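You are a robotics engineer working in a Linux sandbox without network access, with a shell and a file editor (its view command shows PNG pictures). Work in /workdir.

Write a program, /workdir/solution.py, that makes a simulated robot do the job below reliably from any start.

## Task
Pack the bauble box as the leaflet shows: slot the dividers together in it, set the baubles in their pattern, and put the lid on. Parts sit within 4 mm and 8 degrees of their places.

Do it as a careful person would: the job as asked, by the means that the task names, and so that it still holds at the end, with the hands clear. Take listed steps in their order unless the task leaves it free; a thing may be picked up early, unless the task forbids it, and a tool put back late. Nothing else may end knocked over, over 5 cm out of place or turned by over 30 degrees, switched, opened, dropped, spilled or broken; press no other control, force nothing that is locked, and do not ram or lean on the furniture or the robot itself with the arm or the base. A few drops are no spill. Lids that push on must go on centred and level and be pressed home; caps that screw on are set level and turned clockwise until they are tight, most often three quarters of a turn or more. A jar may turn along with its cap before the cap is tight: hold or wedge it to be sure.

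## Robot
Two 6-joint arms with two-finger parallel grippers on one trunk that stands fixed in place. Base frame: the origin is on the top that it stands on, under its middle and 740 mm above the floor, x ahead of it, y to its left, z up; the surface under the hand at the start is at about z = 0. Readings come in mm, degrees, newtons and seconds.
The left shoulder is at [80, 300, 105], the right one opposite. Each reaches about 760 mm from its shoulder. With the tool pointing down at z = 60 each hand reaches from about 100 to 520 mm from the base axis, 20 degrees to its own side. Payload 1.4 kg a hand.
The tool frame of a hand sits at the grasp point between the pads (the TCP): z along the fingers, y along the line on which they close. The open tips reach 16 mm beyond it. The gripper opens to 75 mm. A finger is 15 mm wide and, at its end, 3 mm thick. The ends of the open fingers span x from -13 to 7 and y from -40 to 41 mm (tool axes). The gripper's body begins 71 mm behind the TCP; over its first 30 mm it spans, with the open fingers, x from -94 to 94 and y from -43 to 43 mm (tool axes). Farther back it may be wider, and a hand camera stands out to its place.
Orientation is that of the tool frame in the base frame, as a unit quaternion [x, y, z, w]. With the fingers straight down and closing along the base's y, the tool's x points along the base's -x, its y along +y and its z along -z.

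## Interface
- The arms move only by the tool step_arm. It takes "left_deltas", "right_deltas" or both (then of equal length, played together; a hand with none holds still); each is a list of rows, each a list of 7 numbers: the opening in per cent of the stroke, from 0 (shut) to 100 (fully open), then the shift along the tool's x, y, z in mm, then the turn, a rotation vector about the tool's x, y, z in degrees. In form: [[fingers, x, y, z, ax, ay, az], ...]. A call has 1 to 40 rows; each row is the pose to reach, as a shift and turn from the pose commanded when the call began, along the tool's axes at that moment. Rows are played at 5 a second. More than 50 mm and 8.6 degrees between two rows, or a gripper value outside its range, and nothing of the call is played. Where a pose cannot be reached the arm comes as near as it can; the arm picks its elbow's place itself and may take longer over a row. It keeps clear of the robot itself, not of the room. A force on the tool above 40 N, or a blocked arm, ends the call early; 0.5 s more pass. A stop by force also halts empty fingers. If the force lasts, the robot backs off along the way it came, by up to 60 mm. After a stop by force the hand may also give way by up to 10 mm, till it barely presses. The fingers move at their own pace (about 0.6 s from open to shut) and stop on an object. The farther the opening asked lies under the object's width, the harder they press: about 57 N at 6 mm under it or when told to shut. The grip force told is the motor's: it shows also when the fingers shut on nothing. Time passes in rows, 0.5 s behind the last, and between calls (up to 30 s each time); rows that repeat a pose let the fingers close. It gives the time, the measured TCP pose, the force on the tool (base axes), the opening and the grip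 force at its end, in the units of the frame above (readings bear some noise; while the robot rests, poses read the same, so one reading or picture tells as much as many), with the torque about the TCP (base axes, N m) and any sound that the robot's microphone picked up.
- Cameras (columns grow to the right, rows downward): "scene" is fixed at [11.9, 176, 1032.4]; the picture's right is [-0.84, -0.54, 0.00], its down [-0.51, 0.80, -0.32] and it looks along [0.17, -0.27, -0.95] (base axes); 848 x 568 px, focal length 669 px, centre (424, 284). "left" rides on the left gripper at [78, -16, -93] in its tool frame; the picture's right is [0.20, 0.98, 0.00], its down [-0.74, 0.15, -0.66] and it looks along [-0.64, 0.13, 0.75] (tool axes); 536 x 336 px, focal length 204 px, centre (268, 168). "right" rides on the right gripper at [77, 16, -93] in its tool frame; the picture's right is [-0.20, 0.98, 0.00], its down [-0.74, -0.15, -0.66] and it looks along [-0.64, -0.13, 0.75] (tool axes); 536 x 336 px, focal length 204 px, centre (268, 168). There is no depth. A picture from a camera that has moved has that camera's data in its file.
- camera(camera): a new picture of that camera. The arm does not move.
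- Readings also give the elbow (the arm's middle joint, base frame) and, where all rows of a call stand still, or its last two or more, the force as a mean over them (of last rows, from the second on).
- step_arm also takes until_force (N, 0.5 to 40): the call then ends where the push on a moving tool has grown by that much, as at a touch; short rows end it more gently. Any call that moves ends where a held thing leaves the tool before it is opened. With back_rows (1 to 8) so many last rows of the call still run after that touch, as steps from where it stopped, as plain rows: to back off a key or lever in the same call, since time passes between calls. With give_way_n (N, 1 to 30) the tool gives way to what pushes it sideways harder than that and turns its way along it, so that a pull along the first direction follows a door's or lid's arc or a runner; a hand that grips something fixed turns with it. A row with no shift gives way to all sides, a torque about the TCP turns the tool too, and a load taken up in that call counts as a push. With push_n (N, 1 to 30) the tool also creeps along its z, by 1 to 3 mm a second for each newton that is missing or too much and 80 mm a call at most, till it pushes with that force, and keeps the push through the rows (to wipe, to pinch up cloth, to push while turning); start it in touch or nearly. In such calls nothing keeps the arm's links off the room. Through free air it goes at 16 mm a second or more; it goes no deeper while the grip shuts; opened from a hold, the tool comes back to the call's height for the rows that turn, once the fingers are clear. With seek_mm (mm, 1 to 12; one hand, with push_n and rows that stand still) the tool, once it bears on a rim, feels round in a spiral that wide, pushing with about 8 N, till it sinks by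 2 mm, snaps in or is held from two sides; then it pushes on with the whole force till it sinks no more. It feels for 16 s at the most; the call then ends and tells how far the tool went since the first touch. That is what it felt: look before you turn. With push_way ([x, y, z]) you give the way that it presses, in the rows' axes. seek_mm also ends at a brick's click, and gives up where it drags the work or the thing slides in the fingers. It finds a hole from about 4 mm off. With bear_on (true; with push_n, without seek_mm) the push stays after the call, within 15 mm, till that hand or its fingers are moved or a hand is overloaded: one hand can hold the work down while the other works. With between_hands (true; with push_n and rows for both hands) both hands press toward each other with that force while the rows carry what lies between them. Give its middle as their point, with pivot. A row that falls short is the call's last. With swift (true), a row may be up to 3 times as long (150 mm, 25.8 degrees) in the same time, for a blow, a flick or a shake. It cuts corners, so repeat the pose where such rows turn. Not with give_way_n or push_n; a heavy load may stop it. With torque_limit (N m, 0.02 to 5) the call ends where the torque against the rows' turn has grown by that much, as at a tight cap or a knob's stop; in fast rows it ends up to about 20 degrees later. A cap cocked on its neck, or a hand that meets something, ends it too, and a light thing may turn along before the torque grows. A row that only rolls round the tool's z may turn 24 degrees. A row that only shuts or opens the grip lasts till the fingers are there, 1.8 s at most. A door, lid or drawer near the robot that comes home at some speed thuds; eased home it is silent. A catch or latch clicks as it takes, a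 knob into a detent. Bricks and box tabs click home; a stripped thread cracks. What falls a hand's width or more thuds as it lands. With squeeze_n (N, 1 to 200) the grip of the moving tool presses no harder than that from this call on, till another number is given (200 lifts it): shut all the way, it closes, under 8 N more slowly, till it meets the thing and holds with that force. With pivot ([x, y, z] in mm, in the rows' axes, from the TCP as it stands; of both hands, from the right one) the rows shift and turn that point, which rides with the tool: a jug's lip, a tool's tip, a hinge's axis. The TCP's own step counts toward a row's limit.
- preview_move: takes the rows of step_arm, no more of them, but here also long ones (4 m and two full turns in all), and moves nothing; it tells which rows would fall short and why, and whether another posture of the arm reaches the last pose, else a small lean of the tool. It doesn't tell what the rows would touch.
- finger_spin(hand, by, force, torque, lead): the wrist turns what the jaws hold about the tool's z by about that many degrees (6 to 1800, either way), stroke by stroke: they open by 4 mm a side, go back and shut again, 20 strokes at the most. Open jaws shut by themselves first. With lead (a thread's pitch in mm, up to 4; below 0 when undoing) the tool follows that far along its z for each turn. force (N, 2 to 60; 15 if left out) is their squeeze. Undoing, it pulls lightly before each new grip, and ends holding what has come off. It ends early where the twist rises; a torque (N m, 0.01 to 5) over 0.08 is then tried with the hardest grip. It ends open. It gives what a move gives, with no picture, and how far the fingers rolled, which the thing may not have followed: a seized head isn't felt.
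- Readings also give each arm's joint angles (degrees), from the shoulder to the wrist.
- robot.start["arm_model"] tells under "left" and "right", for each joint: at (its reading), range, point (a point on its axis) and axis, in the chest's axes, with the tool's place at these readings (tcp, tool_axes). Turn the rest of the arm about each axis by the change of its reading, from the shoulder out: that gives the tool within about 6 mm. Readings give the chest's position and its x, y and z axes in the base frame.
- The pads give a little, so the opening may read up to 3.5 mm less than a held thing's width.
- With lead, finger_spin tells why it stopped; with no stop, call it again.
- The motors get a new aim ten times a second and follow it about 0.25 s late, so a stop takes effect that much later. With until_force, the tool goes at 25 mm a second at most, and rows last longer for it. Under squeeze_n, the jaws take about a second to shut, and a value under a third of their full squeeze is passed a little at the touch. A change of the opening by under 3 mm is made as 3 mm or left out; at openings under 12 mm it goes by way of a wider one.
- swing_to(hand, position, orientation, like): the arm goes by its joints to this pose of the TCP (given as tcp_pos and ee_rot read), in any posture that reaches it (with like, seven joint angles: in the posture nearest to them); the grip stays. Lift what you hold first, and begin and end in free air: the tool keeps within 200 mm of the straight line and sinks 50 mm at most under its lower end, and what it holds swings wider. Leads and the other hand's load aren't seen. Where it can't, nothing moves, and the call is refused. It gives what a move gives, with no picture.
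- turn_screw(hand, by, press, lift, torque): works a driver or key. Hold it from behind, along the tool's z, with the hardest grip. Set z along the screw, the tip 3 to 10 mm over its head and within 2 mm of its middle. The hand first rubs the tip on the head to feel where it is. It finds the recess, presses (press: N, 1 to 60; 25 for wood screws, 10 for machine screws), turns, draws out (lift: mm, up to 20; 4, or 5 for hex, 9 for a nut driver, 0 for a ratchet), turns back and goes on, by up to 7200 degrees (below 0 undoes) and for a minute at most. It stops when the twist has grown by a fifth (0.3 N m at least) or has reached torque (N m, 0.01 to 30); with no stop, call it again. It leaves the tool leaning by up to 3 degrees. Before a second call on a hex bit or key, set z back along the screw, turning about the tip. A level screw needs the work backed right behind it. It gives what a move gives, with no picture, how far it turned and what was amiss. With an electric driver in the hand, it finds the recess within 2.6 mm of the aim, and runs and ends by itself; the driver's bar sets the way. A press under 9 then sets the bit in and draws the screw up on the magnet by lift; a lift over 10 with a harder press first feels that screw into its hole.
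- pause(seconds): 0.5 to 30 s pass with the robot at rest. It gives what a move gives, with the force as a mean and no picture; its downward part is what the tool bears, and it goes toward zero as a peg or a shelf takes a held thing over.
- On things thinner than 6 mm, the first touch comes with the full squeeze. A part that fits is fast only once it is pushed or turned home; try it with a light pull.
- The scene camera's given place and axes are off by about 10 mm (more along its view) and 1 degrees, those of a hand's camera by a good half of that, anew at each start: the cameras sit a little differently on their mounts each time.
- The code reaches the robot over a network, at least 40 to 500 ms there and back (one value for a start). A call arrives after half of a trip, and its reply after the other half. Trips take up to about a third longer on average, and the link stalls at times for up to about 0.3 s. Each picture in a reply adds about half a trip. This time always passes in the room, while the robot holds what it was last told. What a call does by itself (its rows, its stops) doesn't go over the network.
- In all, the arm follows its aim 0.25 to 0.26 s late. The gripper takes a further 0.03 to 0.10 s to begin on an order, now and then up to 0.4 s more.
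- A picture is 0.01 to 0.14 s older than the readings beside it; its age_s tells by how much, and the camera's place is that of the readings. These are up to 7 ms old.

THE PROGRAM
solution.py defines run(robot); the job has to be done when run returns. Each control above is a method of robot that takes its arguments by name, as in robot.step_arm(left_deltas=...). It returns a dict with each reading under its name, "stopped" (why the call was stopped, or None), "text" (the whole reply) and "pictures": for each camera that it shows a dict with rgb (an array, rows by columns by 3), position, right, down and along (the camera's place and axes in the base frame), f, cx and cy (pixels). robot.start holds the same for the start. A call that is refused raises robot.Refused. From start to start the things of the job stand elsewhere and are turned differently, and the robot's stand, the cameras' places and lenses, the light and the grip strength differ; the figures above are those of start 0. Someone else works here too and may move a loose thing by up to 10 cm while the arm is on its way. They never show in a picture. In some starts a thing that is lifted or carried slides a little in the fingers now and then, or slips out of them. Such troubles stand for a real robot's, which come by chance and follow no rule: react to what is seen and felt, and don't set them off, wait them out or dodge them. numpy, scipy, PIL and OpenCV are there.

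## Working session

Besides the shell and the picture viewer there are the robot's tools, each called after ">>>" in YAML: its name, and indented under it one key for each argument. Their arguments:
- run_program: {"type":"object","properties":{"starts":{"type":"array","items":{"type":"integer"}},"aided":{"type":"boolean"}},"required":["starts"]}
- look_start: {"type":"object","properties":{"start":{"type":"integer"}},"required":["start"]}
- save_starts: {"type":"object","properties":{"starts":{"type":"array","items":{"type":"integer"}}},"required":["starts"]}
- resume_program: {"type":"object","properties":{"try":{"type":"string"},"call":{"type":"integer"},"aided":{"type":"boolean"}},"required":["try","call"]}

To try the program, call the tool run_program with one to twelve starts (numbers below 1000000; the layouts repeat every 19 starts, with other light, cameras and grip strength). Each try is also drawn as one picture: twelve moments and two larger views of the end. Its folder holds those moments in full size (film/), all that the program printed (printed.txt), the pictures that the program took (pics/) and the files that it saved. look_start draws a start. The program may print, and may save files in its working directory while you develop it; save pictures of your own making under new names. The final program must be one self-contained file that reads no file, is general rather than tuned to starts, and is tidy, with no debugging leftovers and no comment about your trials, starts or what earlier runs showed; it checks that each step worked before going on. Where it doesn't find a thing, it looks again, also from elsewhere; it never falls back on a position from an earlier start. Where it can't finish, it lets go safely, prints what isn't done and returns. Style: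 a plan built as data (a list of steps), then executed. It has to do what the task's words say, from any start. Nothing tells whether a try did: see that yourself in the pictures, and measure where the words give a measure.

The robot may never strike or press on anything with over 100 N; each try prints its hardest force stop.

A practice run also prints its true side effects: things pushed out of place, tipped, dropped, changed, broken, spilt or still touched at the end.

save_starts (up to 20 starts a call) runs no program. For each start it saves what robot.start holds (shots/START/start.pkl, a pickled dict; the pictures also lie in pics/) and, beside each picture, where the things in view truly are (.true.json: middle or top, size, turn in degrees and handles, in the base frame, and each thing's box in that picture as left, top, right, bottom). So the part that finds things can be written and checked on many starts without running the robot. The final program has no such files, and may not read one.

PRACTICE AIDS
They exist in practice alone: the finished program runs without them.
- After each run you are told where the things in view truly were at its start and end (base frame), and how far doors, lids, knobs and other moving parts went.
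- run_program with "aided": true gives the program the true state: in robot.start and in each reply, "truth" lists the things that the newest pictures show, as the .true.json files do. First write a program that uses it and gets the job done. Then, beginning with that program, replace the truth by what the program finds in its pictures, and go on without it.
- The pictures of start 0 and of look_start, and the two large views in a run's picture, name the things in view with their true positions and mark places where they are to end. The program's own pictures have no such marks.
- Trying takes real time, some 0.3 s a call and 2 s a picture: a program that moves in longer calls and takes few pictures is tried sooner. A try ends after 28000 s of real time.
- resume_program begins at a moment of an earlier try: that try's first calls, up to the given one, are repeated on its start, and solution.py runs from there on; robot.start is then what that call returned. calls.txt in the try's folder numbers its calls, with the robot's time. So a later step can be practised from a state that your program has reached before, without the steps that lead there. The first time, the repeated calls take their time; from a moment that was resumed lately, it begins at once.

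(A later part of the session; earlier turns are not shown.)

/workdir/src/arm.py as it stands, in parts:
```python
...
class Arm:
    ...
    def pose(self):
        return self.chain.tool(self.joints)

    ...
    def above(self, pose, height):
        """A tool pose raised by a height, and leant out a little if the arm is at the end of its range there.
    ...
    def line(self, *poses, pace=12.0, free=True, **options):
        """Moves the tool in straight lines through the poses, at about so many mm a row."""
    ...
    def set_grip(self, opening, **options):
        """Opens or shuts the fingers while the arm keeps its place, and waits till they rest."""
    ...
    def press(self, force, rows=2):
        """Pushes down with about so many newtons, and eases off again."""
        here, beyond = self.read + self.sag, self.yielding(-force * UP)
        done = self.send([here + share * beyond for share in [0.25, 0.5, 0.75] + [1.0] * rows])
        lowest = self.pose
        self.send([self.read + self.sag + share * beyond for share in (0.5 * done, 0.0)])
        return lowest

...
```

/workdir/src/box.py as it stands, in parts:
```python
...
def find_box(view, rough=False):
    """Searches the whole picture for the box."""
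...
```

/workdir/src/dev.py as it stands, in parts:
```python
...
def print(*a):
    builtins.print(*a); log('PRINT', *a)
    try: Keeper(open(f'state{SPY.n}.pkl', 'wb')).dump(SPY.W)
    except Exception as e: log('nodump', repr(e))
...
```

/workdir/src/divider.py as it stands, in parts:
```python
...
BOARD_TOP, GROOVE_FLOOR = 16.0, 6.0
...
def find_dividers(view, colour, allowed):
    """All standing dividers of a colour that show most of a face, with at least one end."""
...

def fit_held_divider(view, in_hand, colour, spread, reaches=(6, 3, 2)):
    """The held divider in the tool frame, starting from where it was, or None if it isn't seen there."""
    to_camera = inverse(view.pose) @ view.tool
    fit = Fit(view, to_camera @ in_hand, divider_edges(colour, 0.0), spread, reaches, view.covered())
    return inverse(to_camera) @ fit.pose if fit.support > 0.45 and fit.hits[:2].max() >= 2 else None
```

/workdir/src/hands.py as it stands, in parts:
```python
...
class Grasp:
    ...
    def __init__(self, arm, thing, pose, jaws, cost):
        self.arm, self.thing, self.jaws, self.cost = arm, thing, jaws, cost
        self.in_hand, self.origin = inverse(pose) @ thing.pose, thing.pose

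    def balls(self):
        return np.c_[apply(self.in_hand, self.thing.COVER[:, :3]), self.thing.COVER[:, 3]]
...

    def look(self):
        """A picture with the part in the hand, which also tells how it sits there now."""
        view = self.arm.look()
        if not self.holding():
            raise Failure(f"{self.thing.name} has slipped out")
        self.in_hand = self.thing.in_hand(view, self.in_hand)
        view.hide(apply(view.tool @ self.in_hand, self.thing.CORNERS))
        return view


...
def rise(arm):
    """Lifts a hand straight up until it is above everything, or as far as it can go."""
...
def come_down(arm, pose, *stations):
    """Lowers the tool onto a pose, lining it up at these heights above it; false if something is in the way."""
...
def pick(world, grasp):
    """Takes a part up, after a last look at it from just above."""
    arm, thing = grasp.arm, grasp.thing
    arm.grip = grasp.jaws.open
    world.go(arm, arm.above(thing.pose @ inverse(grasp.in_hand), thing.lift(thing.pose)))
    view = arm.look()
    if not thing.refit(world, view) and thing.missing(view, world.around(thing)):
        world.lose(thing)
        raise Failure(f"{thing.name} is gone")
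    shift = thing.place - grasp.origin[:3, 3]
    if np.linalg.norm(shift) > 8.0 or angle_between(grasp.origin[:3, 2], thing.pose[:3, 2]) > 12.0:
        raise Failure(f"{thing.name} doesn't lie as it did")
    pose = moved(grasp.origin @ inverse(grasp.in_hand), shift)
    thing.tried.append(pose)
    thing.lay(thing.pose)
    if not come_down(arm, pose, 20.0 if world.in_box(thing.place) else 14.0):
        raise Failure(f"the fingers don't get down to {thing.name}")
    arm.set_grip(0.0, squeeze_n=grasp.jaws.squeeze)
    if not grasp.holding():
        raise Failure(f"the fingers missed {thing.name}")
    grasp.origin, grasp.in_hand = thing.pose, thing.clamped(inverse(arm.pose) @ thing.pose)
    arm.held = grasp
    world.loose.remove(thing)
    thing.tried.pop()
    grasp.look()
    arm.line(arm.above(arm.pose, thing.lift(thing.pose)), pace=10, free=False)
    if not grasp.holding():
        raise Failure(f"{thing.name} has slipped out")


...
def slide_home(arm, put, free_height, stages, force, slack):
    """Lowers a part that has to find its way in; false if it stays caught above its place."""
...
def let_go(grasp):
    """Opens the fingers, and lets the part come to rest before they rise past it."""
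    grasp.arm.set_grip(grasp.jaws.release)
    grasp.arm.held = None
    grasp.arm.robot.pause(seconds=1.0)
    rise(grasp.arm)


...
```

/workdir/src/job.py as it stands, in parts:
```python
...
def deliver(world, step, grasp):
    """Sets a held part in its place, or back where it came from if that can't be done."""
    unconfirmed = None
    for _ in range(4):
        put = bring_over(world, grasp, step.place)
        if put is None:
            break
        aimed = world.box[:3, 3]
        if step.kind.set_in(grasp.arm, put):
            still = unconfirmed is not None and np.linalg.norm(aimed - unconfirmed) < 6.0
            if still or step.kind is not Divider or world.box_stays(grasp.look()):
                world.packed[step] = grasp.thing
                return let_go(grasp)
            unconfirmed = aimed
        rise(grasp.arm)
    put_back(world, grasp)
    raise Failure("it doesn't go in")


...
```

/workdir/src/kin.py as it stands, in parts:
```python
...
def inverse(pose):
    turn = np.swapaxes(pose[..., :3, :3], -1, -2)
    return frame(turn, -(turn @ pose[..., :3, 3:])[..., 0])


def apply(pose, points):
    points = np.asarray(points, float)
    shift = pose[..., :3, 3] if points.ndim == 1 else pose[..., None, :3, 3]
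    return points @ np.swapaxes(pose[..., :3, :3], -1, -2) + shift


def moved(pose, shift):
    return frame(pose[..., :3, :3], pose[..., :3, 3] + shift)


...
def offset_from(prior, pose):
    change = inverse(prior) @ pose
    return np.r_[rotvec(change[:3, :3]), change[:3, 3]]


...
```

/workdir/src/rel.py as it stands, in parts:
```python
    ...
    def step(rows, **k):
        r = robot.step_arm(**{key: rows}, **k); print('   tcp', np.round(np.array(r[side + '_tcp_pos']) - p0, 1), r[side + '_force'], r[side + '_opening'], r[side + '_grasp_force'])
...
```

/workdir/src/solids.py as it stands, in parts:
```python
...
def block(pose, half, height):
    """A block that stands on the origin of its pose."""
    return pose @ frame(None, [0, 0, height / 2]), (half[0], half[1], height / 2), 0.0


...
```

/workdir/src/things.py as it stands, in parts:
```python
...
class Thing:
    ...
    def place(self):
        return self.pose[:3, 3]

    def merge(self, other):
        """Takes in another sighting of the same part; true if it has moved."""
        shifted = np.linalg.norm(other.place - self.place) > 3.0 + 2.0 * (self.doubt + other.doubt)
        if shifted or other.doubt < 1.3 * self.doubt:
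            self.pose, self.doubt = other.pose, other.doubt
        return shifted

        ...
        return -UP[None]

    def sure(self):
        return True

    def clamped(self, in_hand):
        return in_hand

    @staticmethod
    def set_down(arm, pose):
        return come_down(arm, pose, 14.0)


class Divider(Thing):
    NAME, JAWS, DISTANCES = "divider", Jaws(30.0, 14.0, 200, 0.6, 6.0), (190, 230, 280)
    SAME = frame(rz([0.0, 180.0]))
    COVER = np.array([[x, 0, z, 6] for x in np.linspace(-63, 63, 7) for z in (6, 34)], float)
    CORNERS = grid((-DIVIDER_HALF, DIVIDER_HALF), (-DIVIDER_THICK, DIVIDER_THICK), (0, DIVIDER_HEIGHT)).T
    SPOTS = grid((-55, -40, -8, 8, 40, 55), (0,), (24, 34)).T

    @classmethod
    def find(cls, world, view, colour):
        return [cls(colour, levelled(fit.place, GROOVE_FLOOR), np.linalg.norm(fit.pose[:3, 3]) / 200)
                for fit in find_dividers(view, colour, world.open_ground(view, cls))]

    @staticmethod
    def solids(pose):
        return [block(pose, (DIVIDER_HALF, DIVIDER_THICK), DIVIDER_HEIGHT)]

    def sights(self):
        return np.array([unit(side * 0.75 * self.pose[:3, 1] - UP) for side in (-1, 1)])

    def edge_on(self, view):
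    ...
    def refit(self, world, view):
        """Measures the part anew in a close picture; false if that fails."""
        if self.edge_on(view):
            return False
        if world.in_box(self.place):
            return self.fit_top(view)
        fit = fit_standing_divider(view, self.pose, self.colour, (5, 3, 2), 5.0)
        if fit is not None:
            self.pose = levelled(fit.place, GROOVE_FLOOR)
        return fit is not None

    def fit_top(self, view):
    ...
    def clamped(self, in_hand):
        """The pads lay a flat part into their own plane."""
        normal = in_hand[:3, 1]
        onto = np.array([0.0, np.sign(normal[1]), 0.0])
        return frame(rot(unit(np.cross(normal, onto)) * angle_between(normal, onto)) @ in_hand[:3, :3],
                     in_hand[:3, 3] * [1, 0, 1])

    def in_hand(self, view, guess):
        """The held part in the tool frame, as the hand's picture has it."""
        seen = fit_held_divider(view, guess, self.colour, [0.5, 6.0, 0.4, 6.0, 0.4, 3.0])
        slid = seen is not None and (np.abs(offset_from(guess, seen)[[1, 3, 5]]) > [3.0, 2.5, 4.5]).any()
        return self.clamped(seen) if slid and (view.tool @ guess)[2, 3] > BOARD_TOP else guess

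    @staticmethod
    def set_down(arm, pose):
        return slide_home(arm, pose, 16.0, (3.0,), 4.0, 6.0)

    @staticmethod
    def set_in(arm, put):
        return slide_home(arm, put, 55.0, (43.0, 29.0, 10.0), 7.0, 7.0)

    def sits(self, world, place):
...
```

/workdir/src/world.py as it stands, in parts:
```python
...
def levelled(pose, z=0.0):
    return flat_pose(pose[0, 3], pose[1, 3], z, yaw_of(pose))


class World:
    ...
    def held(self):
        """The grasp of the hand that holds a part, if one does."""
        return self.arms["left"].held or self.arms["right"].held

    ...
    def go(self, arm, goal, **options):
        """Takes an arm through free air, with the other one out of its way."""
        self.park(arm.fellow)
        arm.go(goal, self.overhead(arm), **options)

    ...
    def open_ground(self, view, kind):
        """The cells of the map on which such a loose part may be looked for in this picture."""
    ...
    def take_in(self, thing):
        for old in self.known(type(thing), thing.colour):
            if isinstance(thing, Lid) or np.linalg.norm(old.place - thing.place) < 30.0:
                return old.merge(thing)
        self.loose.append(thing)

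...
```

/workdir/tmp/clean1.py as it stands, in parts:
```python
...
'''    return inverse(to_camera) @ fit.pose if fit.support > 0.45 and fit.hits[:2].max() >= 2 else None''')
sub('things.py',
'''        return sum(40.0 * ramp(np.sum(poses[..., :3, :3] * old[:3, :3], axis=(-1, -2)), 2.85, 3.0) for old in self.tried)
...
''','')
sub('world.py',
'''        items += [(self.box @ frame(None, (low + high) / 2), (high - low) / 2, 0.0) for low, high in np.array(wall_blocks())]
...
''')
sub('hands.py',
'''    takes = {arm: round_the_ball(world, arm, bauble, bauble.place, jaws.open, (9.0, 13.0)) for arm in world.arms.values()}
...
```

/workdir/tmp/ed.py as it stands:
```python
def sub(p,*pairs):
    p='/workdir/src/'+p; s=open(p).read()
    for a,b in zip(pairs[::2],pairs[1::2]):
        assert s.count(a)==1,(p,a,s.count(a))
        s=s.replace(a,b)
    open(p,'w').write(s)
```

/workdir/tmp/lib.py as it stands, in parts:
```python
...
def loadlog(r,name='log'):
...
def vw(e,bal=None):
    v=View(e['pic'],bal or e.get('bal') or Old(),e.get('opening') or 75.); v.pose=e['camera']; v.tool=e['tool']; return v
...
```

>>> resume_program:
  try: "043_start100"
  call: 56
  aided: true

```text
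start 100: the program ran to its end; ended at 129 s after 15 calls; force stops 0; side effects: baubles red strip0 is still touched; picture: runs/044_start100/film.png
truly, at the start (base frame, mm): bauble box middle [352.0, 47.0, 27.0], turned 83.0 degrees; red divider middle [416.0, 294.0, 26.0], turned -91.0 degrees; red divider middle [464.0, 293.0, 26.0], turned -91.0 degrees; green divider middle [412.0, -220.0, 26.0], turned -90.0 degrees; green divider middle [460.0, -220.0, 26.0], turned -90.0 degrees; silver bauble middle [135.0, -336.0, 17.0], turned -61.0 degrees; gold bauble middle [164.0, -188.0, 21.0], turned 59.0 degrees; gold bauble middle [354.0, -284.0, 33.0], turned -90.0 degrees; red bauble middle [292.0, -220.0, 33.0], turned -90.0 degrees; red bauble middle [354.0, -156.0, 33.0], turned -90.0 degrees; red bauble middle [292.0, -284.0, 33.0], turned -90.0 degrees; red bauble middle [354.0, -220.0, 33.0], turned -90.0 degrees; window lid middle [267.0, 263.0, 37.0], turned 86.0 degrees; parts board middle [344.0, 296.0, 8.0], turned -91.0 degrees; parts board middle [340.0, -220.0, 8.0], turned -90.0 degrees; box leaflet middle [615.0, 20.0, 133.0], turned -90.0 degrees
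truly, at the end (base frame, mm): bauble box middle [355.0, 46.0, 27.0], turned 83.0 degrees; red divider middle [377.0, 44.0, 28.0], turned -97.0 degrees; red divider middle [464.0, 293.0, 26.0], turned -91.0 degrees; silver bauble middle [135.0, -336.0, 17.0], turned -61.0 degrees; gold bauble middle [164.0, -188.0, 21.0], turned 59.0 degrees; gold bauble middle [230.0, -220.0, 33.0], turned -90.0 degrees; gold bauble middle [354.0, -284.0, 33.0], turned -90.0 degrees; gold bauble middle [292.0, -156.0, 33.0], turned -90.0 degrees; red bauble middle [292.0, -220.0, 33.0], turned -90.0 degrees; red bauble middle [354.0, -156.0, 33.0], turned -90.0 degrees; red bauble middle [292.0, -284.0, 33.0], turned -90.0 degrees; red bauble middle [354.0, -220.0, 33.0], turned -90.0 degrees; window lid middle [267.0, 263.0, 37.0], turned 86.0 degrees; box leaflet middle [615.0, 20.0, 133.0], turned -90.0 degrees; parts board middle [344.0, 296.0, 8.0], turned -91.0 degrees; parts board middle [340.0, -220.0, 8.0], turned -90.0 degrees
look red divider [377.0, 43.0, 40.0] 3
look bauble box [355.0, 46.0, 27.0] 0
   tcp [ 0.   0.1 -0.5] [1.2, -0.7, 3.1] 2.0 11.5
look red divider [377.0, 43.0, 40.0] 3
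look bauble box [355.0, 46.0, 27.0] 0
   tcp [-0.1  0.  -3. ] [3.2, -1.7, 1.7] 2.4 6.2
look red divider [377.0, 43.0, 37.0] 3
look bauble box [355.0, 46.0, 27.0] 0
   tcp [-0.1  0.  -3.1] [2.1, -1.5, 1.8] 2.0 6.6
look red divider [377.0, 43.0, 37.0] 3
look bauble box [355.0, 46.0, 27.0] 0
   tcp [-0.2  0.  -3.3] [-1.5, 1.3, 1.0] 1.4 56.8
look red divider [377.0, 43.0, 37.0] 3
look bauble box [355.0, 46.0, 27.0] 0
   tcp [-0.2  0.  -4.3] [1.1, -0.6, 3.1] 1.4 57.4
look red divider [377.0, 43.0, 36.0] 3
look bauble box [355.0, 46.0, 27.0] 0
   tcp [-0.2  0.  -7.8] [1.9, -0.7, 3.2] 1.4 56.7
look red divider [377.0, 43.0, 31.0] 3
look bauble box [355.0, 46.0, 27.0] 0
   tcp [ -0.4   0.2 -12.2] [1.0, -0.5, 3.5] 1.4 57.0
look red divider [377.0, 44.0, 28.0] 3
look bauble box [355.0, 46.0, 27.0] 0
```

```bash
cd /workdir; cat > tmp/variant.json <<'E'
{"try":"043_start100","call":56,"show":["red divider","bauble box"],"do":[-5.0,"look",-5.0,"look",-5.0,"look",-5.0,"look",{"rows":[[18,0,0,0,0,0,0],[18,0,0,0,0,0,0],[18,0,0,0,0,0,0]]},"look"]}
E
```

```text
(no output)
```

>>> resume_program:
  try: "043_start100"
  call: 56
  aided: true

```text
start 100: the program ran to its end; ended at 126 s after 10 calls; force stops 0; side effects: none; picture: runs/045_start100/film.png
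truly, at the start (base frame, mm): bauble box middle [352.0, 47.0, 27.0], turned 83.0 degrees; red divider middle [416.0, 294.0, 26.0], turned -91.0 degrees; red divider middle [464.0, 293.0, 26.0], turned -91.0 degrees; green divider middle [412.0, -220.0, 26.0], turned -90.0 degrees; green divider middle [460.0, -220.0, 26.0], turned -90.0 degrees; silver bauble middle [135.0, -336.0, 17.0], turned -61.0 degrees; gold bauble middle [164.0, -188.0, 21.0], turned 59.0 degrees; gold bauble middle [354.0, -284.0, 33.0], turned -90.0 degrees; red bauble middle [292.0, -220.0, 33.0], turned -90.0 degrees; red bauble middle [354.0, -156.0, 33.0], turned -90.0 degrees; red bauble middle [292.0, -284.0, 33.0], turned -90.0 degrees; red bauble middle [354.0, -220.0, 33.0], turned -90.0 degrees; window lid middle [267.0, 263.0, 37.0], turned 86.0 degrees; parts board middle [344.0, 296.0, 8.0], turned -91.0 degrees; parts board middle [340.0, -220.0, 8.0], turned -90.0 degrees; box leaflet middle [615.0, 20.0, 133.0], turned -90.0 degrees
truly, at the end (base frame, mm): bauble box middle [355.0, 46.0, 27.0], turned 83.0 degrees; red divider middle [377.0, 43.0, 31.0], turned -97.0 degrees; red divider middle [464.0, 293.0, 26.0], turned -91.0 degrees; silver bauble middle [135.0, -336.0, 17.0], turned -61.0 degrees; gold bauble middle [164.0, -188.0, 21.0], turned 59.0 degrees; gold bauble middle [230.0, -220.0, 33.0], turned -90.0 degrees; gold bauble middle [354.0, -284.0, 33.0], turned -90.0 degrees; gold bauble middle [292.0, -156.0, 33.0], turned -90.0 degrees; red bauble middle [292.0, -220.0, 33.0], turned -90.0 degrees; red bauble middle [354.0, -156.0, 33.0], turned -90.0 degrees; red bauble middle [292.0, -284.0, 33.0], turned -90.0 degrees; red bauble middle [354.0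, -220.0, 33.0], turned -90.0 degrees; window lid middle [267.0, 263.0, 37.0], turned 86.0 degrees; box leaflet middle [615.0, 20.0, 133.0], turned -90.0 degrees; parts board middle [344.0, 296.0, 8.0], turned -91.0 degrees; parts board middle [340.0, -220.0, 8.0], turned -90.0 degrees
   tcp [ 0.2  0.  -0.6] [3.3, -3.1, 6.0] 1.4 57.0
look red divider [378.0, 43.0, 40.0] 3
look bauble box [355.0, 46.0, 27.0] 0
   tcp [-0.1  0.  -2.2] [2.0, -1.0, 5.9] 1.4 57.0
look red divider [377.0, 43.0, 38.0] 3
look bauble box [355.0, 46.0, 27.0] 0
   tcp [-0.2 -0.1 -5.4] [1.5, -0.4, 6.8] 1.4 56.7
look red divider [377.0, 43.0, 35.0] 3
look bauble box [355.0, 46.0, 27.0] 0
   tcp [-0.3 -0.2 -9.2] [2.0, -0.6, 7.7] 1.4 57.0
look red divider [378.0, 43.0, 32.0] 3
look bauble box [355.0, 46.0, 27.0] 0
   tcp [ 0.3  0.4 -8.7] [0.3, -0.3, 0.4] 13.3 0.1
look red divider [377.0, 43.0, 31.0] 3
look bauble box [355.0, 46.0, 27.0] 0
```

```bash
cd /workdir/tmp; cat > e1.py <<'E'
from ed import sub
sub('things.py',
'''    def merge(self, other):
        """Takes in another sighting of the same part; true if it has moved."""
''','''    def same_as(self, other):
        """Whether another sighting of such a part must be of this one."""
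        return np.linalg.norm(other.place - self.place) < 30.0

    def merge(self, other):
        """Takes in another sighting of the same part; true if it has moved."""
''',
'''    def clamped(self, in_hand):
        return in_hand

    @staticmethod
    def set_down(arm, pose):
        return come_down(arm, pose, 14.0)
''','''    def clamped(self, in_hand):
        return in_hand

    def in_hand(self, view, guess):
        return guess

    @staticmethod
    def set_down(arm, pose):
        return come_down(arm, pose, 14.0)

    @staticmethod
    def make_fast(arm, put):
        """What is left to do for a part in its place, once it is let go."""
''',
'''        return [cls(colour, levelled(fit.place, GROOVE_FLOOR), np.linalg.norm(fit.pose[:3, 3]) / 200)
                for fit in find_dividers(view, colour, world.open_ground(view, cls))]
''','''        return [cls.seen_in(fit, colour) for fit in find_dividers(view, colour, world.open_ground(view, cls))]

    @classmethod
    def seen_in(cls, fit, colour):
        """Where only one end shows, that may as well be a notch, and its place is in doubt."""
        doubt = np.linalg.norm(fit.pose[:3, 3]) / 200 + (LANE if fit.hits[:2].min() < 2 else 0.0)
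        return cls(colour, levelled(fit.place, GROOVE_FLOOR), doubt)

    def same_as(self, other):
        return (np.abs(apply(inverse(self.pose), other.place)[:2]) < [110.0, 22.0]).all()

    def sure(self):
        return self.doubt < LANE
''',
'''            self.pose = levelled(fit.place, GROOVE_FLOOR)
        return fit is not None
''','''            seen = self.seen_in(fit, self.colour)
            self.pose, self.doubt = seen.pose, min(self.doubt, seen.doubt)
        return fit is not None
''',
'''    def in_hand(self, view, guess):
        """The held part in the tool frame, as the hand's picture has it."""
        seen = fit_held_divider(view, guess, self.colour, [0.5, 6.0, 0.4, 6.0, 0.4, 3.0])
        slid = seen is not None and (np.abs(offset_from(guess, seen)[[1, 3, 5]]) > [3.0, 2.5, 4.5]).any()
        return self.clamped(seen) if slid and (view.tool @ guess)[2, 3] > BOARD_TOP else guess

    @staticmethod
    def set_down(arm, pose):
        return slide_home(arm, pose, 16.0, (3.0,), 4.0, 6.0)

    @staticmethod
    def set_in(arm, put):
        return slide_home(arm, put, 55.0, (43.0, 29.0, 10.0), 7.0, 7.0)
''','''    @staticmethod
    def set_down(arm, pose):
        """Feels for the groove, which is hardly wider than the divider."""
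        return any(slide_home(arm, moved(pose, shift * pose[:3, 1]), 16.0, (3.0,), 4.0, 6.0)
                   for shift in (0.0, -1.2, 1.2, 0.0, -2.4, 2.4))

    @staticmethod
    def set_in(arm, put):
        """Lowers it till its slot holds it. One that has slid in the fingers goes in cocked, and sticks early."""
        for shift in (0.0, 2.5, -2.5):
            slide_home(arm, moved(put, shift * np.cross(put[:3, 1], UP)), 55.0, (43.0, 29.0, 10.0), 7.0, 7.0)
            if arm.pose[2, 3] < put[2, 3] + (36.0 if arm.held.slid() else 15.0):
                return True
        return False

    @staticmethod
    def make_fast(arm, put):
        """Presses it home by its top edge, with the shut fingertips."""
        arm.line(arm.above(put, 55.0))
        arm.set_grip(0.0)
        come_down(arm, arm.above(put, 17.0), 26.0)
        arm.press(12.0)
        rise(arm)
''',
'''    @staticmethod
    def solids(pose):
        return [block(pose, (LID_HALF, LID_HALF), LID_TOP)''','''    def same_as(self, other):
        return True

    @staticmethod
    def solids(pose):
        return [block(pose, (LID_HALF, LID_HALF), LID_TOP)''')
sub('world.py','''            if isinstance(thing, Lid) or np.linalg.norm(old.place - thing.place) < 30.0:''','''            if old.same_as(thing):''')
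sub('hands.py',
'''        self.in_hand, self.origin = inverse(pose) @ thing.pose, thing.pose

''','''        self.in_hand, self.origin, self.width = inverse(pose) @ thing.pose, thing.pose, None

''',
'''    def look(self):
        """A picture with the part in the hand''','''    def slid(self):
        """Whether the part has slid in the fingers, which then sink into it differently."""
        return abs(self.arm.opening - self.width) > 0.15

    def look(self):
        """A picture with the part in the hand''',
'''    arm.held = grasp
''','''    arm.held, grasp.width = grasp, arm.opening
''')
sub('job.py','''                return let_go(grasp)
''','''                let_go(grasp)
                return step.kind.make_fast(grasp.arm, put)
''')
s=open('/workdir/src/divider.py').read()
s=s[:s.index('\n\ndef fit_held_divider')]
open('/workdir/src/divider.py','w').write(s)
E
python3 e1.py; tail -5 ../src/divider.py; grep -n "fit_held_divider\|LAST\[.seen\|LAST.get(.seen" ../src/*.py t44.py; cd ..; grep -E "PRINT|box|known" runs/043_start102/dev.txt | head -20 | cut -c1-150; cd tmp; python3 sheet.py 4302 "range(0,30)" 0.6 6
```

```text
        best[(np.abs((places - places[cell]) @ guess[:2, :2]) < [110, 20]).all(axis=2)] = 0.0
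        fit = fit_standing_divider(view, guess, colour)
        if fit is not None and fit.support > 0.75 and fit.hits[:2].max() >= 4 and (fit.hits >= fit.looked / 3).all():
            found.append(fit)
    return found
../src/dev.py:72:    if t.NAME == 'divider': x = f"fit {None if LAST.get('seen') is None else offset_from(g.in_hand, LAST['seen'])}"
../src/dev.py:83:    spy_on(G, 'fit_held_divider', lambda r, *a: LAST.update(seen=r), False); spy_on(Sphere, '__init__', lambda r, s, *a, **k: LAST.update(sphere=s), False)
  97.7 #50 p22 PRINT the left camera didn't find the box
 170.6 #89 p40 PRINT the left camera didn't find the box
 253.5 #132 p60     box [319.  127.3  -0.6] yaw 171.0 tilt 0.1 lanes 0.8 ([317.0, 126.0, 27.0], -9.0)
 253.5 #132 p60     box [320.3 127.3   0.5] yaw 171.0 tilt 0.1 lanes 1.1 ([317.0, 126.0, 27.0], -9.0)
 253.5 #132 p60     box not seen
 253.5 #132 p60     box [319.2 126.    0.4] yaw 170.8 tilt 0.0 lanes 1.4 ([317.0, 126.0, 27.0], -9.0)
 253.5 #132 p60     box [320.5 126.    0.7] yaw 170.8 tilt 0.1 lanes 1.1 ([317.0, 126.0, 27.0], -9.0)
 253.5 #132 p60     box [320.4 126.6   0.8] yaw 170.9 tilt 0.2 lanes 1.0 ([317.0, 126.0, 27.0], -9.0)
 253.5 #132 p60     box [318.8 127.4  -0.1] yaw 170.7 tilt 0.1 lanes 1.7 ([317.0, 126.0, 27.0], -9.0)
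 253.5 #132 p60     box [319.7 126.6  -0.1] yaw 170.8 tilt 0.1 lanes 1.8 ([317.0, 126.0, 27.0], -9.0)
 253.5 #132 p60     box [319.4 127.3   0. ] yaw 170.8 tilt 0.1 lanes 1.8 ([317.0, 126.0, 27.0], -9.0)
 253.5 #132 p60     box not seen
 253.5 #132 p60     box [320.8 127.3  -0.2] yaw 171.1 tilt 0.1 lanes 1.1 ([317.0, 126.0, 27.0], -9.0)
 253.5 #132 p60     box [320.  127.6   0.3] yaw 170.8 tilt 0.0 lanes 1.2 ([317.0, 126.0, 27.0], -9.0)
 253.5 #132 p60     box [320.1 127.6   0.5] yaw 170.8 tilt 0.1 lanes 1.7 ([317.0, 126.0, 27.0], -9.0)
 291.6 #135 p61     box not seen
 299.6 #138 p62     box not seen
 299.6 #138 p62 known the pink lid [266.2 337.   15.9] | est-true [ 4.9 -1.1 -0.1] tilt 1/1 dyaw 0.2
 299.6 #138 p62 known the green divider [ 461.7 -117.5    6. ] | est-true [1.7 2.5 0. ] tilt 0/0 dyaw -0.2
 299.6 #138 p62 known the green divider [ 413.3 -117.8    6. ] | est-true [1.3 2.2 0. ] tilt 0/0 dyaw -0.1
```

View /workdir/tmp/s.png

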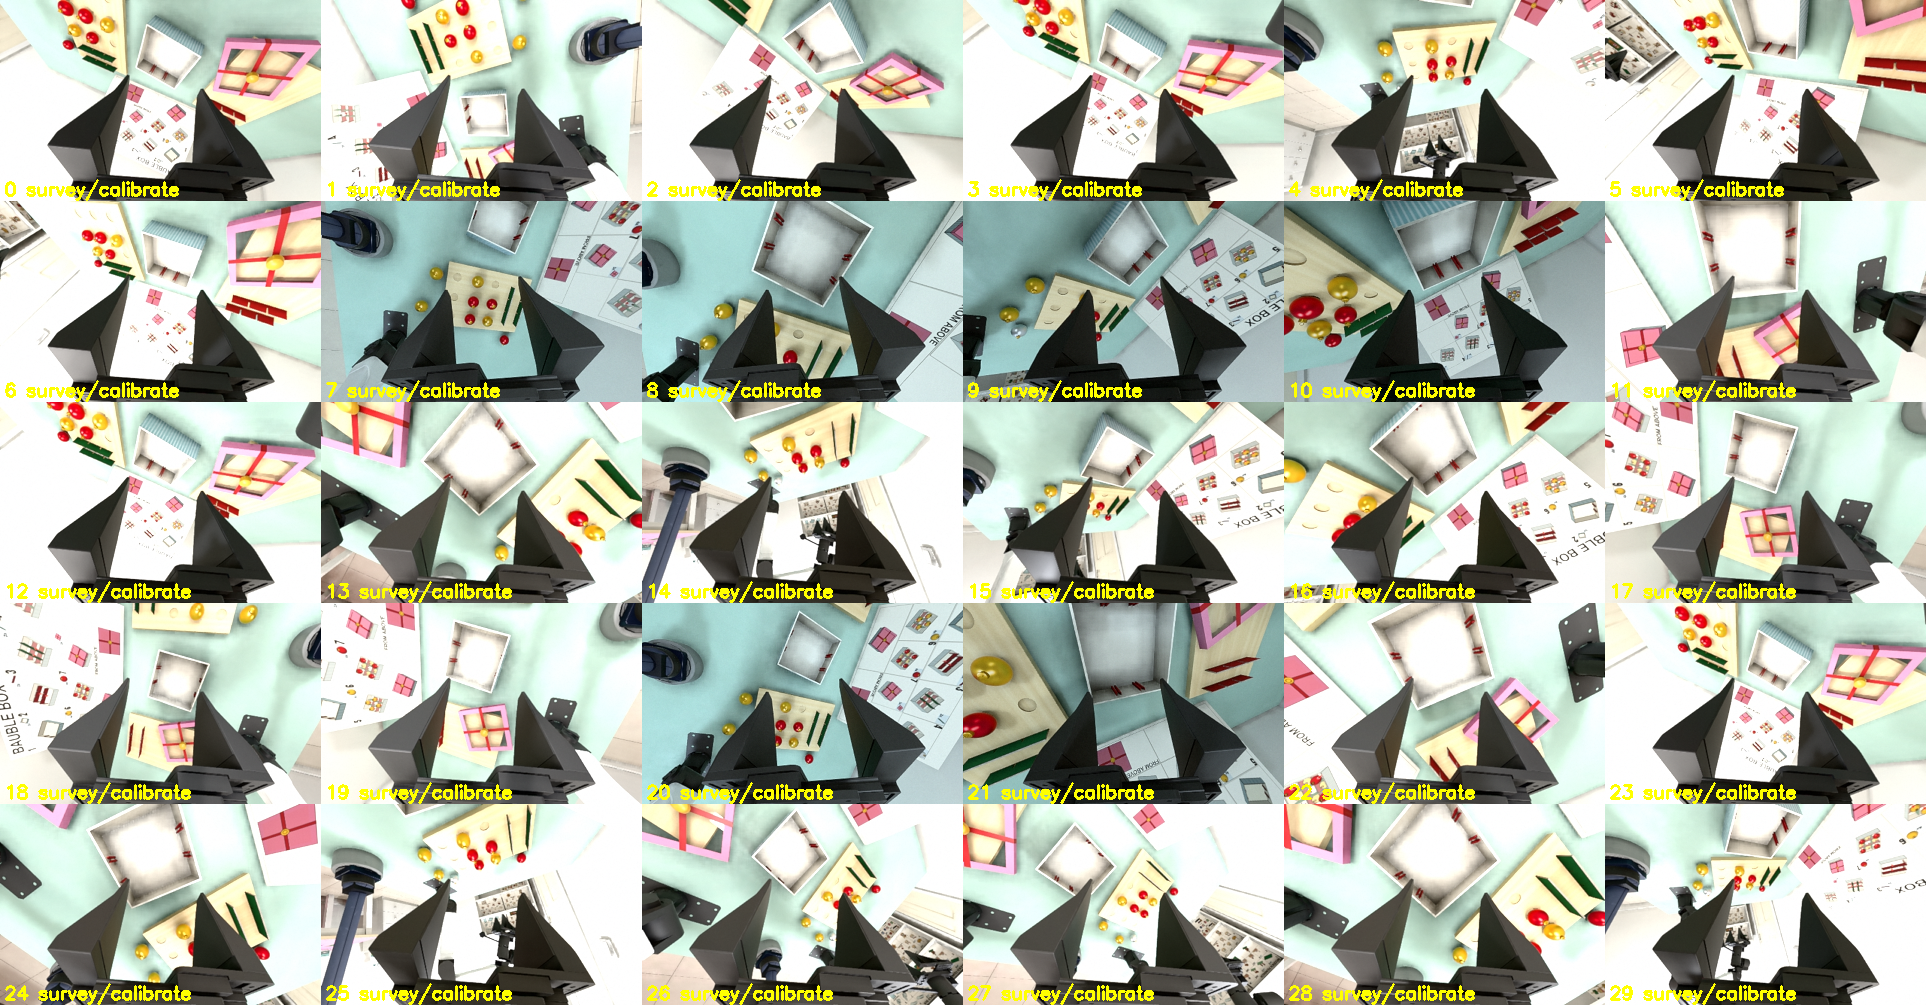

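```bash
cd /workdir; cat src/calib.py src/view.py src/tips.py; cd tmp; cat > t105.py <<'E'
from lib import *
L=loadlog(4302)
for k,e in enumerate(L[:60]):
    if e['cam']!='left': continue
    v=vw(e); f=find_box(v,True)
    print(k,f'level {v.level:.0f}', None if f is None else (f.place[:3,3],round(f.support,2),f.hits))
E
python3 t105.py
```

```text
FINGER_END = np.array([5.7, 1.7, 16.0])


class Errors:
    """How an arm truly stands for its readings; the values may be a stack of guesses."""

    SPREAD = np.r_[[0.8, 1.0, 1.0, 2.5, 2.0, 2.0], [0.5] * 3, [6.0] * 3, 0.4, 0.6, 15.0, 8.0, 6.0, 0.06, 0.25]
    PLAY = 0.17

    def __init__(self, values, motors, given_mount):
        self.values, self.motors = values, motors
        turn = rx(values[..., 6]) @ ry(values[..., 7]) @ rz(values[..., 8])
        self.mount = frame(given_mount[:3, :3] @ turn, given_mount[:3, 3] + values[..., 9:12])
        turn = rx(values[..., 12]) @ ry(values[..., 13] - 1.1)
        self.stand = frame(turn, motors.base + values[..., 14:17]) @ frame(None, -motors.base)

    def offsets(self, q, slack=0.0):
        """True minus read joint angles: a constant part, the links' flex under their weight and the gears' play."""
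        q2, q3, q4, q5 = np.moveaxis(np.radians(q)[..., 1:5], -1, 0)
        tilt, none = np.sin(q2 + q3 + q4), 0.0 * q2
        flex = np.stack([none, 0.4 + 0.32 * np.sin(q2), 0.9 * np.sin(q2 + q3 - 0.25) - 0.5,
                         0.35 * tilt + 0.15 * np.tanh(tilt / 0.1), 0.7 * np.cos(q5), none], axis=-1)
        play = (self.PLAY + self.values[..., 17:18]) * slack * np.eye(6)[0]
        return self.values[..., :6] + (1.0 + self.values[..., 18:19]) * flex + play

    def tool(self, read, slack=0.0):
        return self.stand @ self.motors.tool(read + self.offsets(read, slack))


class Calibration:
    """Least squares for both arms' errors, from their fingertips and from views of the box."""

    COUNT = len(Errors.SPREAD)

    def __init__(self):
        self.spread = np.tile(Errors.SPREAD, 2)
        self.values, self.prior = np.zeros(2 * self.COUNT), np.zeros(2 * self.COUNT)
        self.sightings, self.cost, self.arms, self.viewers, self.last_view = [], 0.0, [], [], None

    def slots(self, arm):
        return np.arange(self.COUNT) + (0 if arm.side == "left" else self.COUNT)

    def enrol(self, arm):
        """Straight ahead of its shoulder, an arm's readings tell the tool's place well."""
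        self.arms.append(arm)
        places = [arm.motors.base + offset for offset in ([200, 0, -55], [390, 0, -55], [300, 0, 35])]
        reads = [arm.motors.solve(frame(DOWN, place)) for place in places]

        def misses_of(values):
            errors = arm.errors_for(values)
            return np.hstack([errors.tool(read)[:, :3, 3] - place for read, place in zip(reads, places)]) / 1.6

        self.add(self.slots(arm), misses_of, np.inf)

    def add(self, slots, misses_of, gate):
        """Takes in a sighting, given as a function from values to scaled misses, if it goes with the others."""
        sightings, values = self.sightings + [(slots, misses_of)], self.values.copy()
        for _ in range(4):
            total, pull = np.diag(self.spread ** -2.0), (values - self.prior) / self.spread ** 2
            cost = (values - self.prior) @ pull
            for where, function in sightings:
                miss = function(values[where] + np.vstack([np.zeros(len(where)), 0.01 * np.eye(len(where))]))
                slope = (miss[1:] - miss[0]) / 0.01
                total[np.ix_(where, where)] += slope @ slope.T
                pull[where] += slope @ miss[0]
                cost += miss[0] @ miss[0]
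            step = np.linalg.solve(total, pull)
            values, cost = values - step, cost - step @ pull
            if np.abs(step).max() < 0.3:
                break
        if cost - self.cost > gate:
            return False
        self.sightings, self.values, self.cost = sightings, values, cost
        for arm in self.arms:
            arm.correct(values[self.slots(arm)])
        return True

    def see_tips(self, arm, view):
        """Learns the camera's mount from the fingertips in a picture."""
        centre, f = view.centre, view.f
        for side in (-1, 1):
            end = (FINGER_END + [0, arm.opening / 2, 0]) * [1, side, 1]
            pixel = find_tip(view, view.pixels(apply(inverse(arm.mount), end)))

            def misses_of(values, end=end, pixel=pixel):
                seen = apply(inverse(arm.errors_for(values).mount), end)
                return (centre + f * seen[:, :2] / seen[:, 2:] - pixel) / 0.5

            if pixel is not None:
                self.add(self.slots(arm), misses_of, 20.0)

    def see_box(self, arm, fit):
        """Learns from a view of the box.

        If it doesn't go with the last ones, the box has been moved, and may have begun to in the view before.
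        """
        back, turn = inverse(fit.pose), fit.pose[:3, :3].T
        carry = np.block([[turn, np.zeros((3, 3))], [np.radians(np.cross(back[:3, 3], turn.T).T), turn]])
        noise = fit.covariance + carry @ np.diag([0.14] * 3 + [0.45] * 3) ** 2 @ carry.T
        scale, read, slack, yaw = np.linalg.inv(np.linalg.cholesky(noise)), arm.read, arm.slack, yaw_of(fit.place)

        def misses_of(values):
            errors = arm.errors_for(values[:, :-3])
            box = frame(rz(yaw + wrap(values[:, -1] - yaw, 90.0)), np.c_[values[:, -3:-1], np.zeros(len(values))])
            change = back @ inverse(errors.tool(read, slack) @ errors.mount) @ box
            turns = np.degrees(change[:, [2, 0, 1], [1, 2, 0]] - change[:, [1, 2, 0], [2, 0, 1]]) / 2
            return np.c_[turns, change[:, :3, 3]] @ scale.T

        count = len(self.values)
        if not (self.viewers and self.add(np.r_[self.slots(arm), count - 3:count], misses_of, 30.0)):
            self.values, self.prior = (np.r_[old, fit.place[:2, 3], yaw] for old in (self.values, self.prior))
            self.spread = np.r_[self.spread, 200.0, 200.0, 40.0]
            if self.viewers and self.viewers[-1]:
                self.viewers[-1].pop()
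                self.sightings = [sighting for sighting in self.sightings if sighting[1] is not self.last_view]
            self.viewers.append([])
            if not self.add(np.r_[self.slots(arm), count:count + 3], misses_of, 20.0):
                return
        self.viewers[-1].append(arm)
        self.last_view = misses_of

    def knows(self, arm, links=3, latest=2):
        """Whether an arm has enough views that go together, and enough of the box where it stands now."""
        counts = [viewers.count(arm) for viewers in self.viewers]
        return sum(count - 1 for count in counts if count) >= links and counts[-1] >= latest


# Pictures and their colours.

CELL = 3.0
MAP = np.stack(np.meshgrid(np.arange(-30.0, 650.0, CELL), np.arange(-650.0, 750.0, CELL), indexing="ij"), axis=2)


def ramp(value, low, high):
    return np.clip((value - low) / (high - low), 0.0, 1.0)


def picture_pose(picture):
    axes = np.column_stack([picture["right"], picture["down"], picture["along"]])
    return frame(Rotation.from_matrix(axes).as_matrix(), picture["position"])


class Balance:
    """Takes a camera's colour cast out of its pictures, by the table: the least red of the large areas in them."""

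    TABLE = np.array([0.87, 1.0, 0.93])

    def __init__(self):
        self.tints = np.log(self.TABLE[None, ::2])

    def correct(self, raw):
        small = cv2.resize(raw, None, fx=0.25, fy=0.25, interpolation=cv2.INTER_AREA).reshape(-1, 3)
        small = small[(small[:, 1] > 80) & (small.max(axis=1) < 245)] + 1.0
        latest = np.log(small[:, ::2] / small[:, 1:2])
        self.tints = np.r_[self.tints, latest[::5]]
        mode = np.median(self.tints[self.tints[:, 0] <= np.percentile(self.tints[:, 0], 20)], axis=0)
        for tints, reach in itertools.product((self.tints, latest), (0.06, 0.04)):
            near = np.linalg.norm(tints - mode, axis=1) < reach
            mode = tints[near].mean(axis=0) if near.sum() > 100 else mode
        rgb = raw * np.float32(self.TABLE / np.exp([mode[0], 0.0, mode[1]]))
        return np.where(raw > 252, rgb.max(axis=2, keepdims=True), rgb)


class View:
    """One picture, with its camera."""

    def __init__(self, picture, balance, opening):
        self.rgb = balance.correct(np.asarray(picture["rgb"], np.float32))
        self.pose, self.opening = picture_pose(picture), opening
        self.f = float(picture["f"])
        self.centre = np.array([picture["cx"] - 0.5, picture["cy"] - 0.5])
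        self.height, self.width = self.rgb.shape[:2]
        self.soft = cv2.GaussianBlur(self.rgb, (0, 0), 0.7)
        r, g, b = np.moveaxis(self.soft + 6.0, 2, 0)
        self.warm, self.blue, self.top = np.log(r / g), np.log(b / g), self.soft.max(axis=2)
        self.table = (np.hypot(self.warm + 0.135, self.blue + 0.07) < 0.075) & (self.top > 45)
        self.level = float(np.percentile(g[self.table], 70)) if self.table.sum() > 500 else 180.0
        self.grey, self.rosy = self.rgb @ np.float32([0.4, 0.5, 0.1]), self.rgb @ np.float32([0.5, -1.0, 0.5])
        self.maps = {}

    def shade(self, name):
        """How much each pixel looks like the named colour, from 0 to 1."""
        if name not in self.maps:
            warm, blue, light = self.warm, self.blue, self.top / self.level
            self.maps[name] = {
                "red": lambda: ramp(warm, 0.55, 0.95) * ramp(blue, -0.9, -0.6),
                "green": lambda: ramp(-warm, 0.25, 0.45) * ramp(-blue, 0.15, 0.35),
                "gold": lambda: ramp(-blue, 0.6, 0.9) * ramp(-warm, -0.9, -0.65) * ramp(warm, -0.25, -0.1),
                "silver": lambda: ramp(light, 0.36, 0.48) * ramp(blue, -0.085, -0.045) * ramp(warm, -0.115, -0.075)
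                * ramp(-warm, -0.14, -0.08) * ramp(-blue, -0.16, -0.1),
                "wood": lambda: ramp(warm, 0.0, 0.05) * ramp(-warm, -0.35, -0.25) * ramp(-blue, 0.14, 0.2)
                * ramp(blue, -0.65, -0.5),
                "pink": lambda: ramp(warm, 0.2, 0.32) * ramp(-warm, -1.0, -0.8) * ramp(blue, 0.02, 0.1),
                "pale": lambda: ramp(light, 0.55, 0.8) * ramp(blue, -0.26, -0.18) * ramp(warm, -0.11, -0.04)
                * ramp(-warm, -0.3, -0.2),
                "plain": lambda: ramp(light, 0.25, 0.4) * ramp(blue, -0.24, -0.17) * ramp(warm, -0.09, -0.03)
                * ramp(-warm, -0.3, -0.2),
                "black": lambda: ramp(-light, -0.5, -0.38) * ramp(-np.hypot(warm, blue), -0.55, -0.4),
            }[name]().astype(np.float32)
        return self.maps[name]

    def pixels(self, points):
        """Pixels of points given in the camera's frame."""
        points = np.asarray(points, float)
        return self.centre + self.f * points[..., :2] / np.maximum(points[..., 2:], 0.01)

    def rays(self, pixels):
        flat = (np.asarray(pixels, float) - self.centre) / self.f
        rays = np.concatenate([flat, np.ones_like(flat[..., :1])], axis=-1)
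        return rays / np.linalg.norm(rays, axis=-1, keepdims=True)

    def inside(self, pixels, border=2.0):
        return ((pixels[..., 0] > border) & (pixels[..., 0] < self.width - 1 - border)
                & (pixels[..., 1] > border) & (pixels[..., 1] < self.height - 1 - border))

    def project(self, points):
        """Pixels of points given in the base frame."""
        return self.pixels(apply(inverse(self.pose), points))

    def covered(self):
        """Where the hand hides the view."""
        if "covered" not in self.maps:
            rows, columns = np.indices(self.top.shape) - self.centre[::-1, None, None]
            hand = (rows > -62) & (np.abs(columns) < 62 + 1.2 * self.opening + 0.85 * rows)
            _, labels = cv2.connectedComponents(np.uint8(hand & (self.shade("black") > 0.5)))
            rooted = np.isin(labels, labels[-3:, 150:-150]) & (labels > 0)
            self.maps["covered"] = cv2.dilate(rooted.astype(np.float32), np.ones((5, 5), np.uint8))
        return self.maps["covered"]

    def hide(self, points):
        """Counts what lies behind a convex thing, or a stack of them, given by its corners, as hidden too."""
        for corners in np.reshape(points, (-1,) + points.shape[-2:]):
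            outline = cv2.convexHull(np.int32(np.clip(self.project(corners), -2000, 2000)))
            cv2.polylines(cv2.fillConvexPoly(self.covered(), outline, 1.0), [outline], True, 1.0, 5)

    def clear(self, pixels):
        return self.inside(pixels) & (sample(self.covered(), pixels) < 0.5)

    def from_above(self, image, z):
        """An image laid out on the level plane at height z, on the cells of MAP, and where it is in sight."""
        seen = apply(inverse(self.pose), np.concatenate([MAP, np.full(MAP.shape[:2] + (1,), z)], axis=2))
        pixels = self.pixels(seen)
        steep = self.pose[2, 3] - z > 0.42 * np.linalg.norm(seen, axis=2)
        sight = (seen[..., 2] > 20) & steep & self.clear(pixels)
        return sample(image, pixels) * sight, sight.astype(np.float32)

    def on_plane(self, pixels, z):
        rays = self.rays(pixels) @ self.pose[:3, :3].T
        return self.pose[:3, 3] + rays * (z - self.pose[2, 3]) / np.minimum(rays[..., 2:], -0.02)


def sample(image, pixels):
    """Bilinear samples of an image at an array of pixels."""
    flat = np.asarray(pixels, np.float32).reshape(-1, 2)
    padded = np.zeros((-(-max(len(flat), 1) // 512) * 512, 2), np.float32)
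    padded[:len(flat)] = flat
    out = cv2.remap(image, padded.reshape(-1, 512, 2), None, cv2.INTER_LINEAR, borderMode=cv2.BORDER_REPLICATE)
    return out.reshape((-1,) + image.shape[2:])[:len(flat)].reshape(np.shape(pixels)[:-1] + image.shape[2:])


# Calibrating the arms and their cameras.


def find_tip(view, guess):
    """Pixel of the end of the dark finger that lies near the guess, or None."""
    x0, y0 = int(guess[0]) - 45, int(guess[1]) - 45
    patch = cv2.resize(view.grey[y0:y0 + 90, x0:x0 + 90], None, fx=4, fy=4, interpolation=cv2.INTER_CUBIC)
    black = cv2.resize(view.shade("black")[y0:y0 + 90, x0:x0 + 90], None, fx=4, fy=4) > 0.5
    count, labels, stats, _ = cv2.connectedComponentsWithStats(black.astype(np.uint8))
    rooted = [k for k in range(1, count) if stats[k, 1] + stats[k, 3] == len(labels) and stats[k, 1] > 8]
    if not rooted:
        return None
    finger = labels == max(rooted, key=lambda k: stats[k, 3])
    row = int(np.argmax(finger.any(axis=1)))
    column = int(np.mean(np.nonzero(finger[row])[0]))
    if row < 20 or row > 325 or not 30 < column < 330:
        return None
    near = patch[row - 20:row + 28, column - 28:column + 28]
    behind, dark = near[:8], np.percentile(near[-12:], 10)
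    if behind.std() > 0.06 * view.level or behind.mean() < dark + 0.35 * view.level:
        return None
    inside = near < (behind.mean() + dark) / 2
    top = int(np.argmax(inside.any(axis=1)))
    across = np.nonzero(inside[min(top + 6, len(inside) - 1)])[0]
    if not 6 <= len(across) <= 36:
        return None
    return np.array([x0 + (column - 28 + across.mean() + 0.5) / 4 - 0.5, y0 + (row - 20 + top) / 4 - 0.5])
0 level 235 None
1 level 257 None
2 level 248 None
3 level 248 None
4 level 244 None
5 level 243 None
6 level 259 None
11 level 260 None
12 level 261 None
13 level 258 None
14 level 255 None
15 level 247 (array([325.15, 107.88,  17.19]), np.float64(0.74), array([28,  2, 29, 29, 16, 19,  0, 23]))
16 level 242 (array([314.44, 124.87,  -1.39]), np.float64(0.72), array([26, 13, 26, 37, 32, 32,  0, 33]))
17 level 258 None
18 level 257 (array([318.27, 130.5 ,  -2.06]), np.float64(0.66), array([18,  6, 19, 26,  8, 26,  0, 24]))
19 level 260 None
22 level 260 None
23 level 248 None
24 level 260 None
25 level 260 None
26 level 253 None
27 level 258 None
28 level 259 None
29 level 256 None
30 level 256 None
31 level 260 None
32 level 260 None
33 level 260 None
34 level 259 None
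35 level 257 None
36 level 259 None
37 level 244 None
38 level 257 None
39 level 248 None
40 level 260 (array([316.97, 124.54,  -0.93]), np.float64(0.69), array([ 0, 35, 18, 35, 38, 27, 20, 43]))
41 level 258 None
42 level 254 None
43 level 259 None
44 level 257 None
45 level 259 None
46 level 252 None
47 level 257 None
48 level 260 None
49 level 257 None
50 level 241 None
51 level 255 (array([318.61, 126.6 ,   0.26]), np.float64(0.72), array([19, 30, 35, 15, 30, 39,  0, 43]))
52 level 246 (array([321.66, 123.52,   1.09]), np.float64(0.68), array([37,  5, 30, 30, 32, 15, 15, 19]))
53 level 252 (array([319.31, 127.26,   0.85]), np.float64(0.86), array([35, 36, 39, 41, 38, 44,  0, 38]))
54 level 259 None
55 level 256 None
56 level 259 None
57 level 259 None
```

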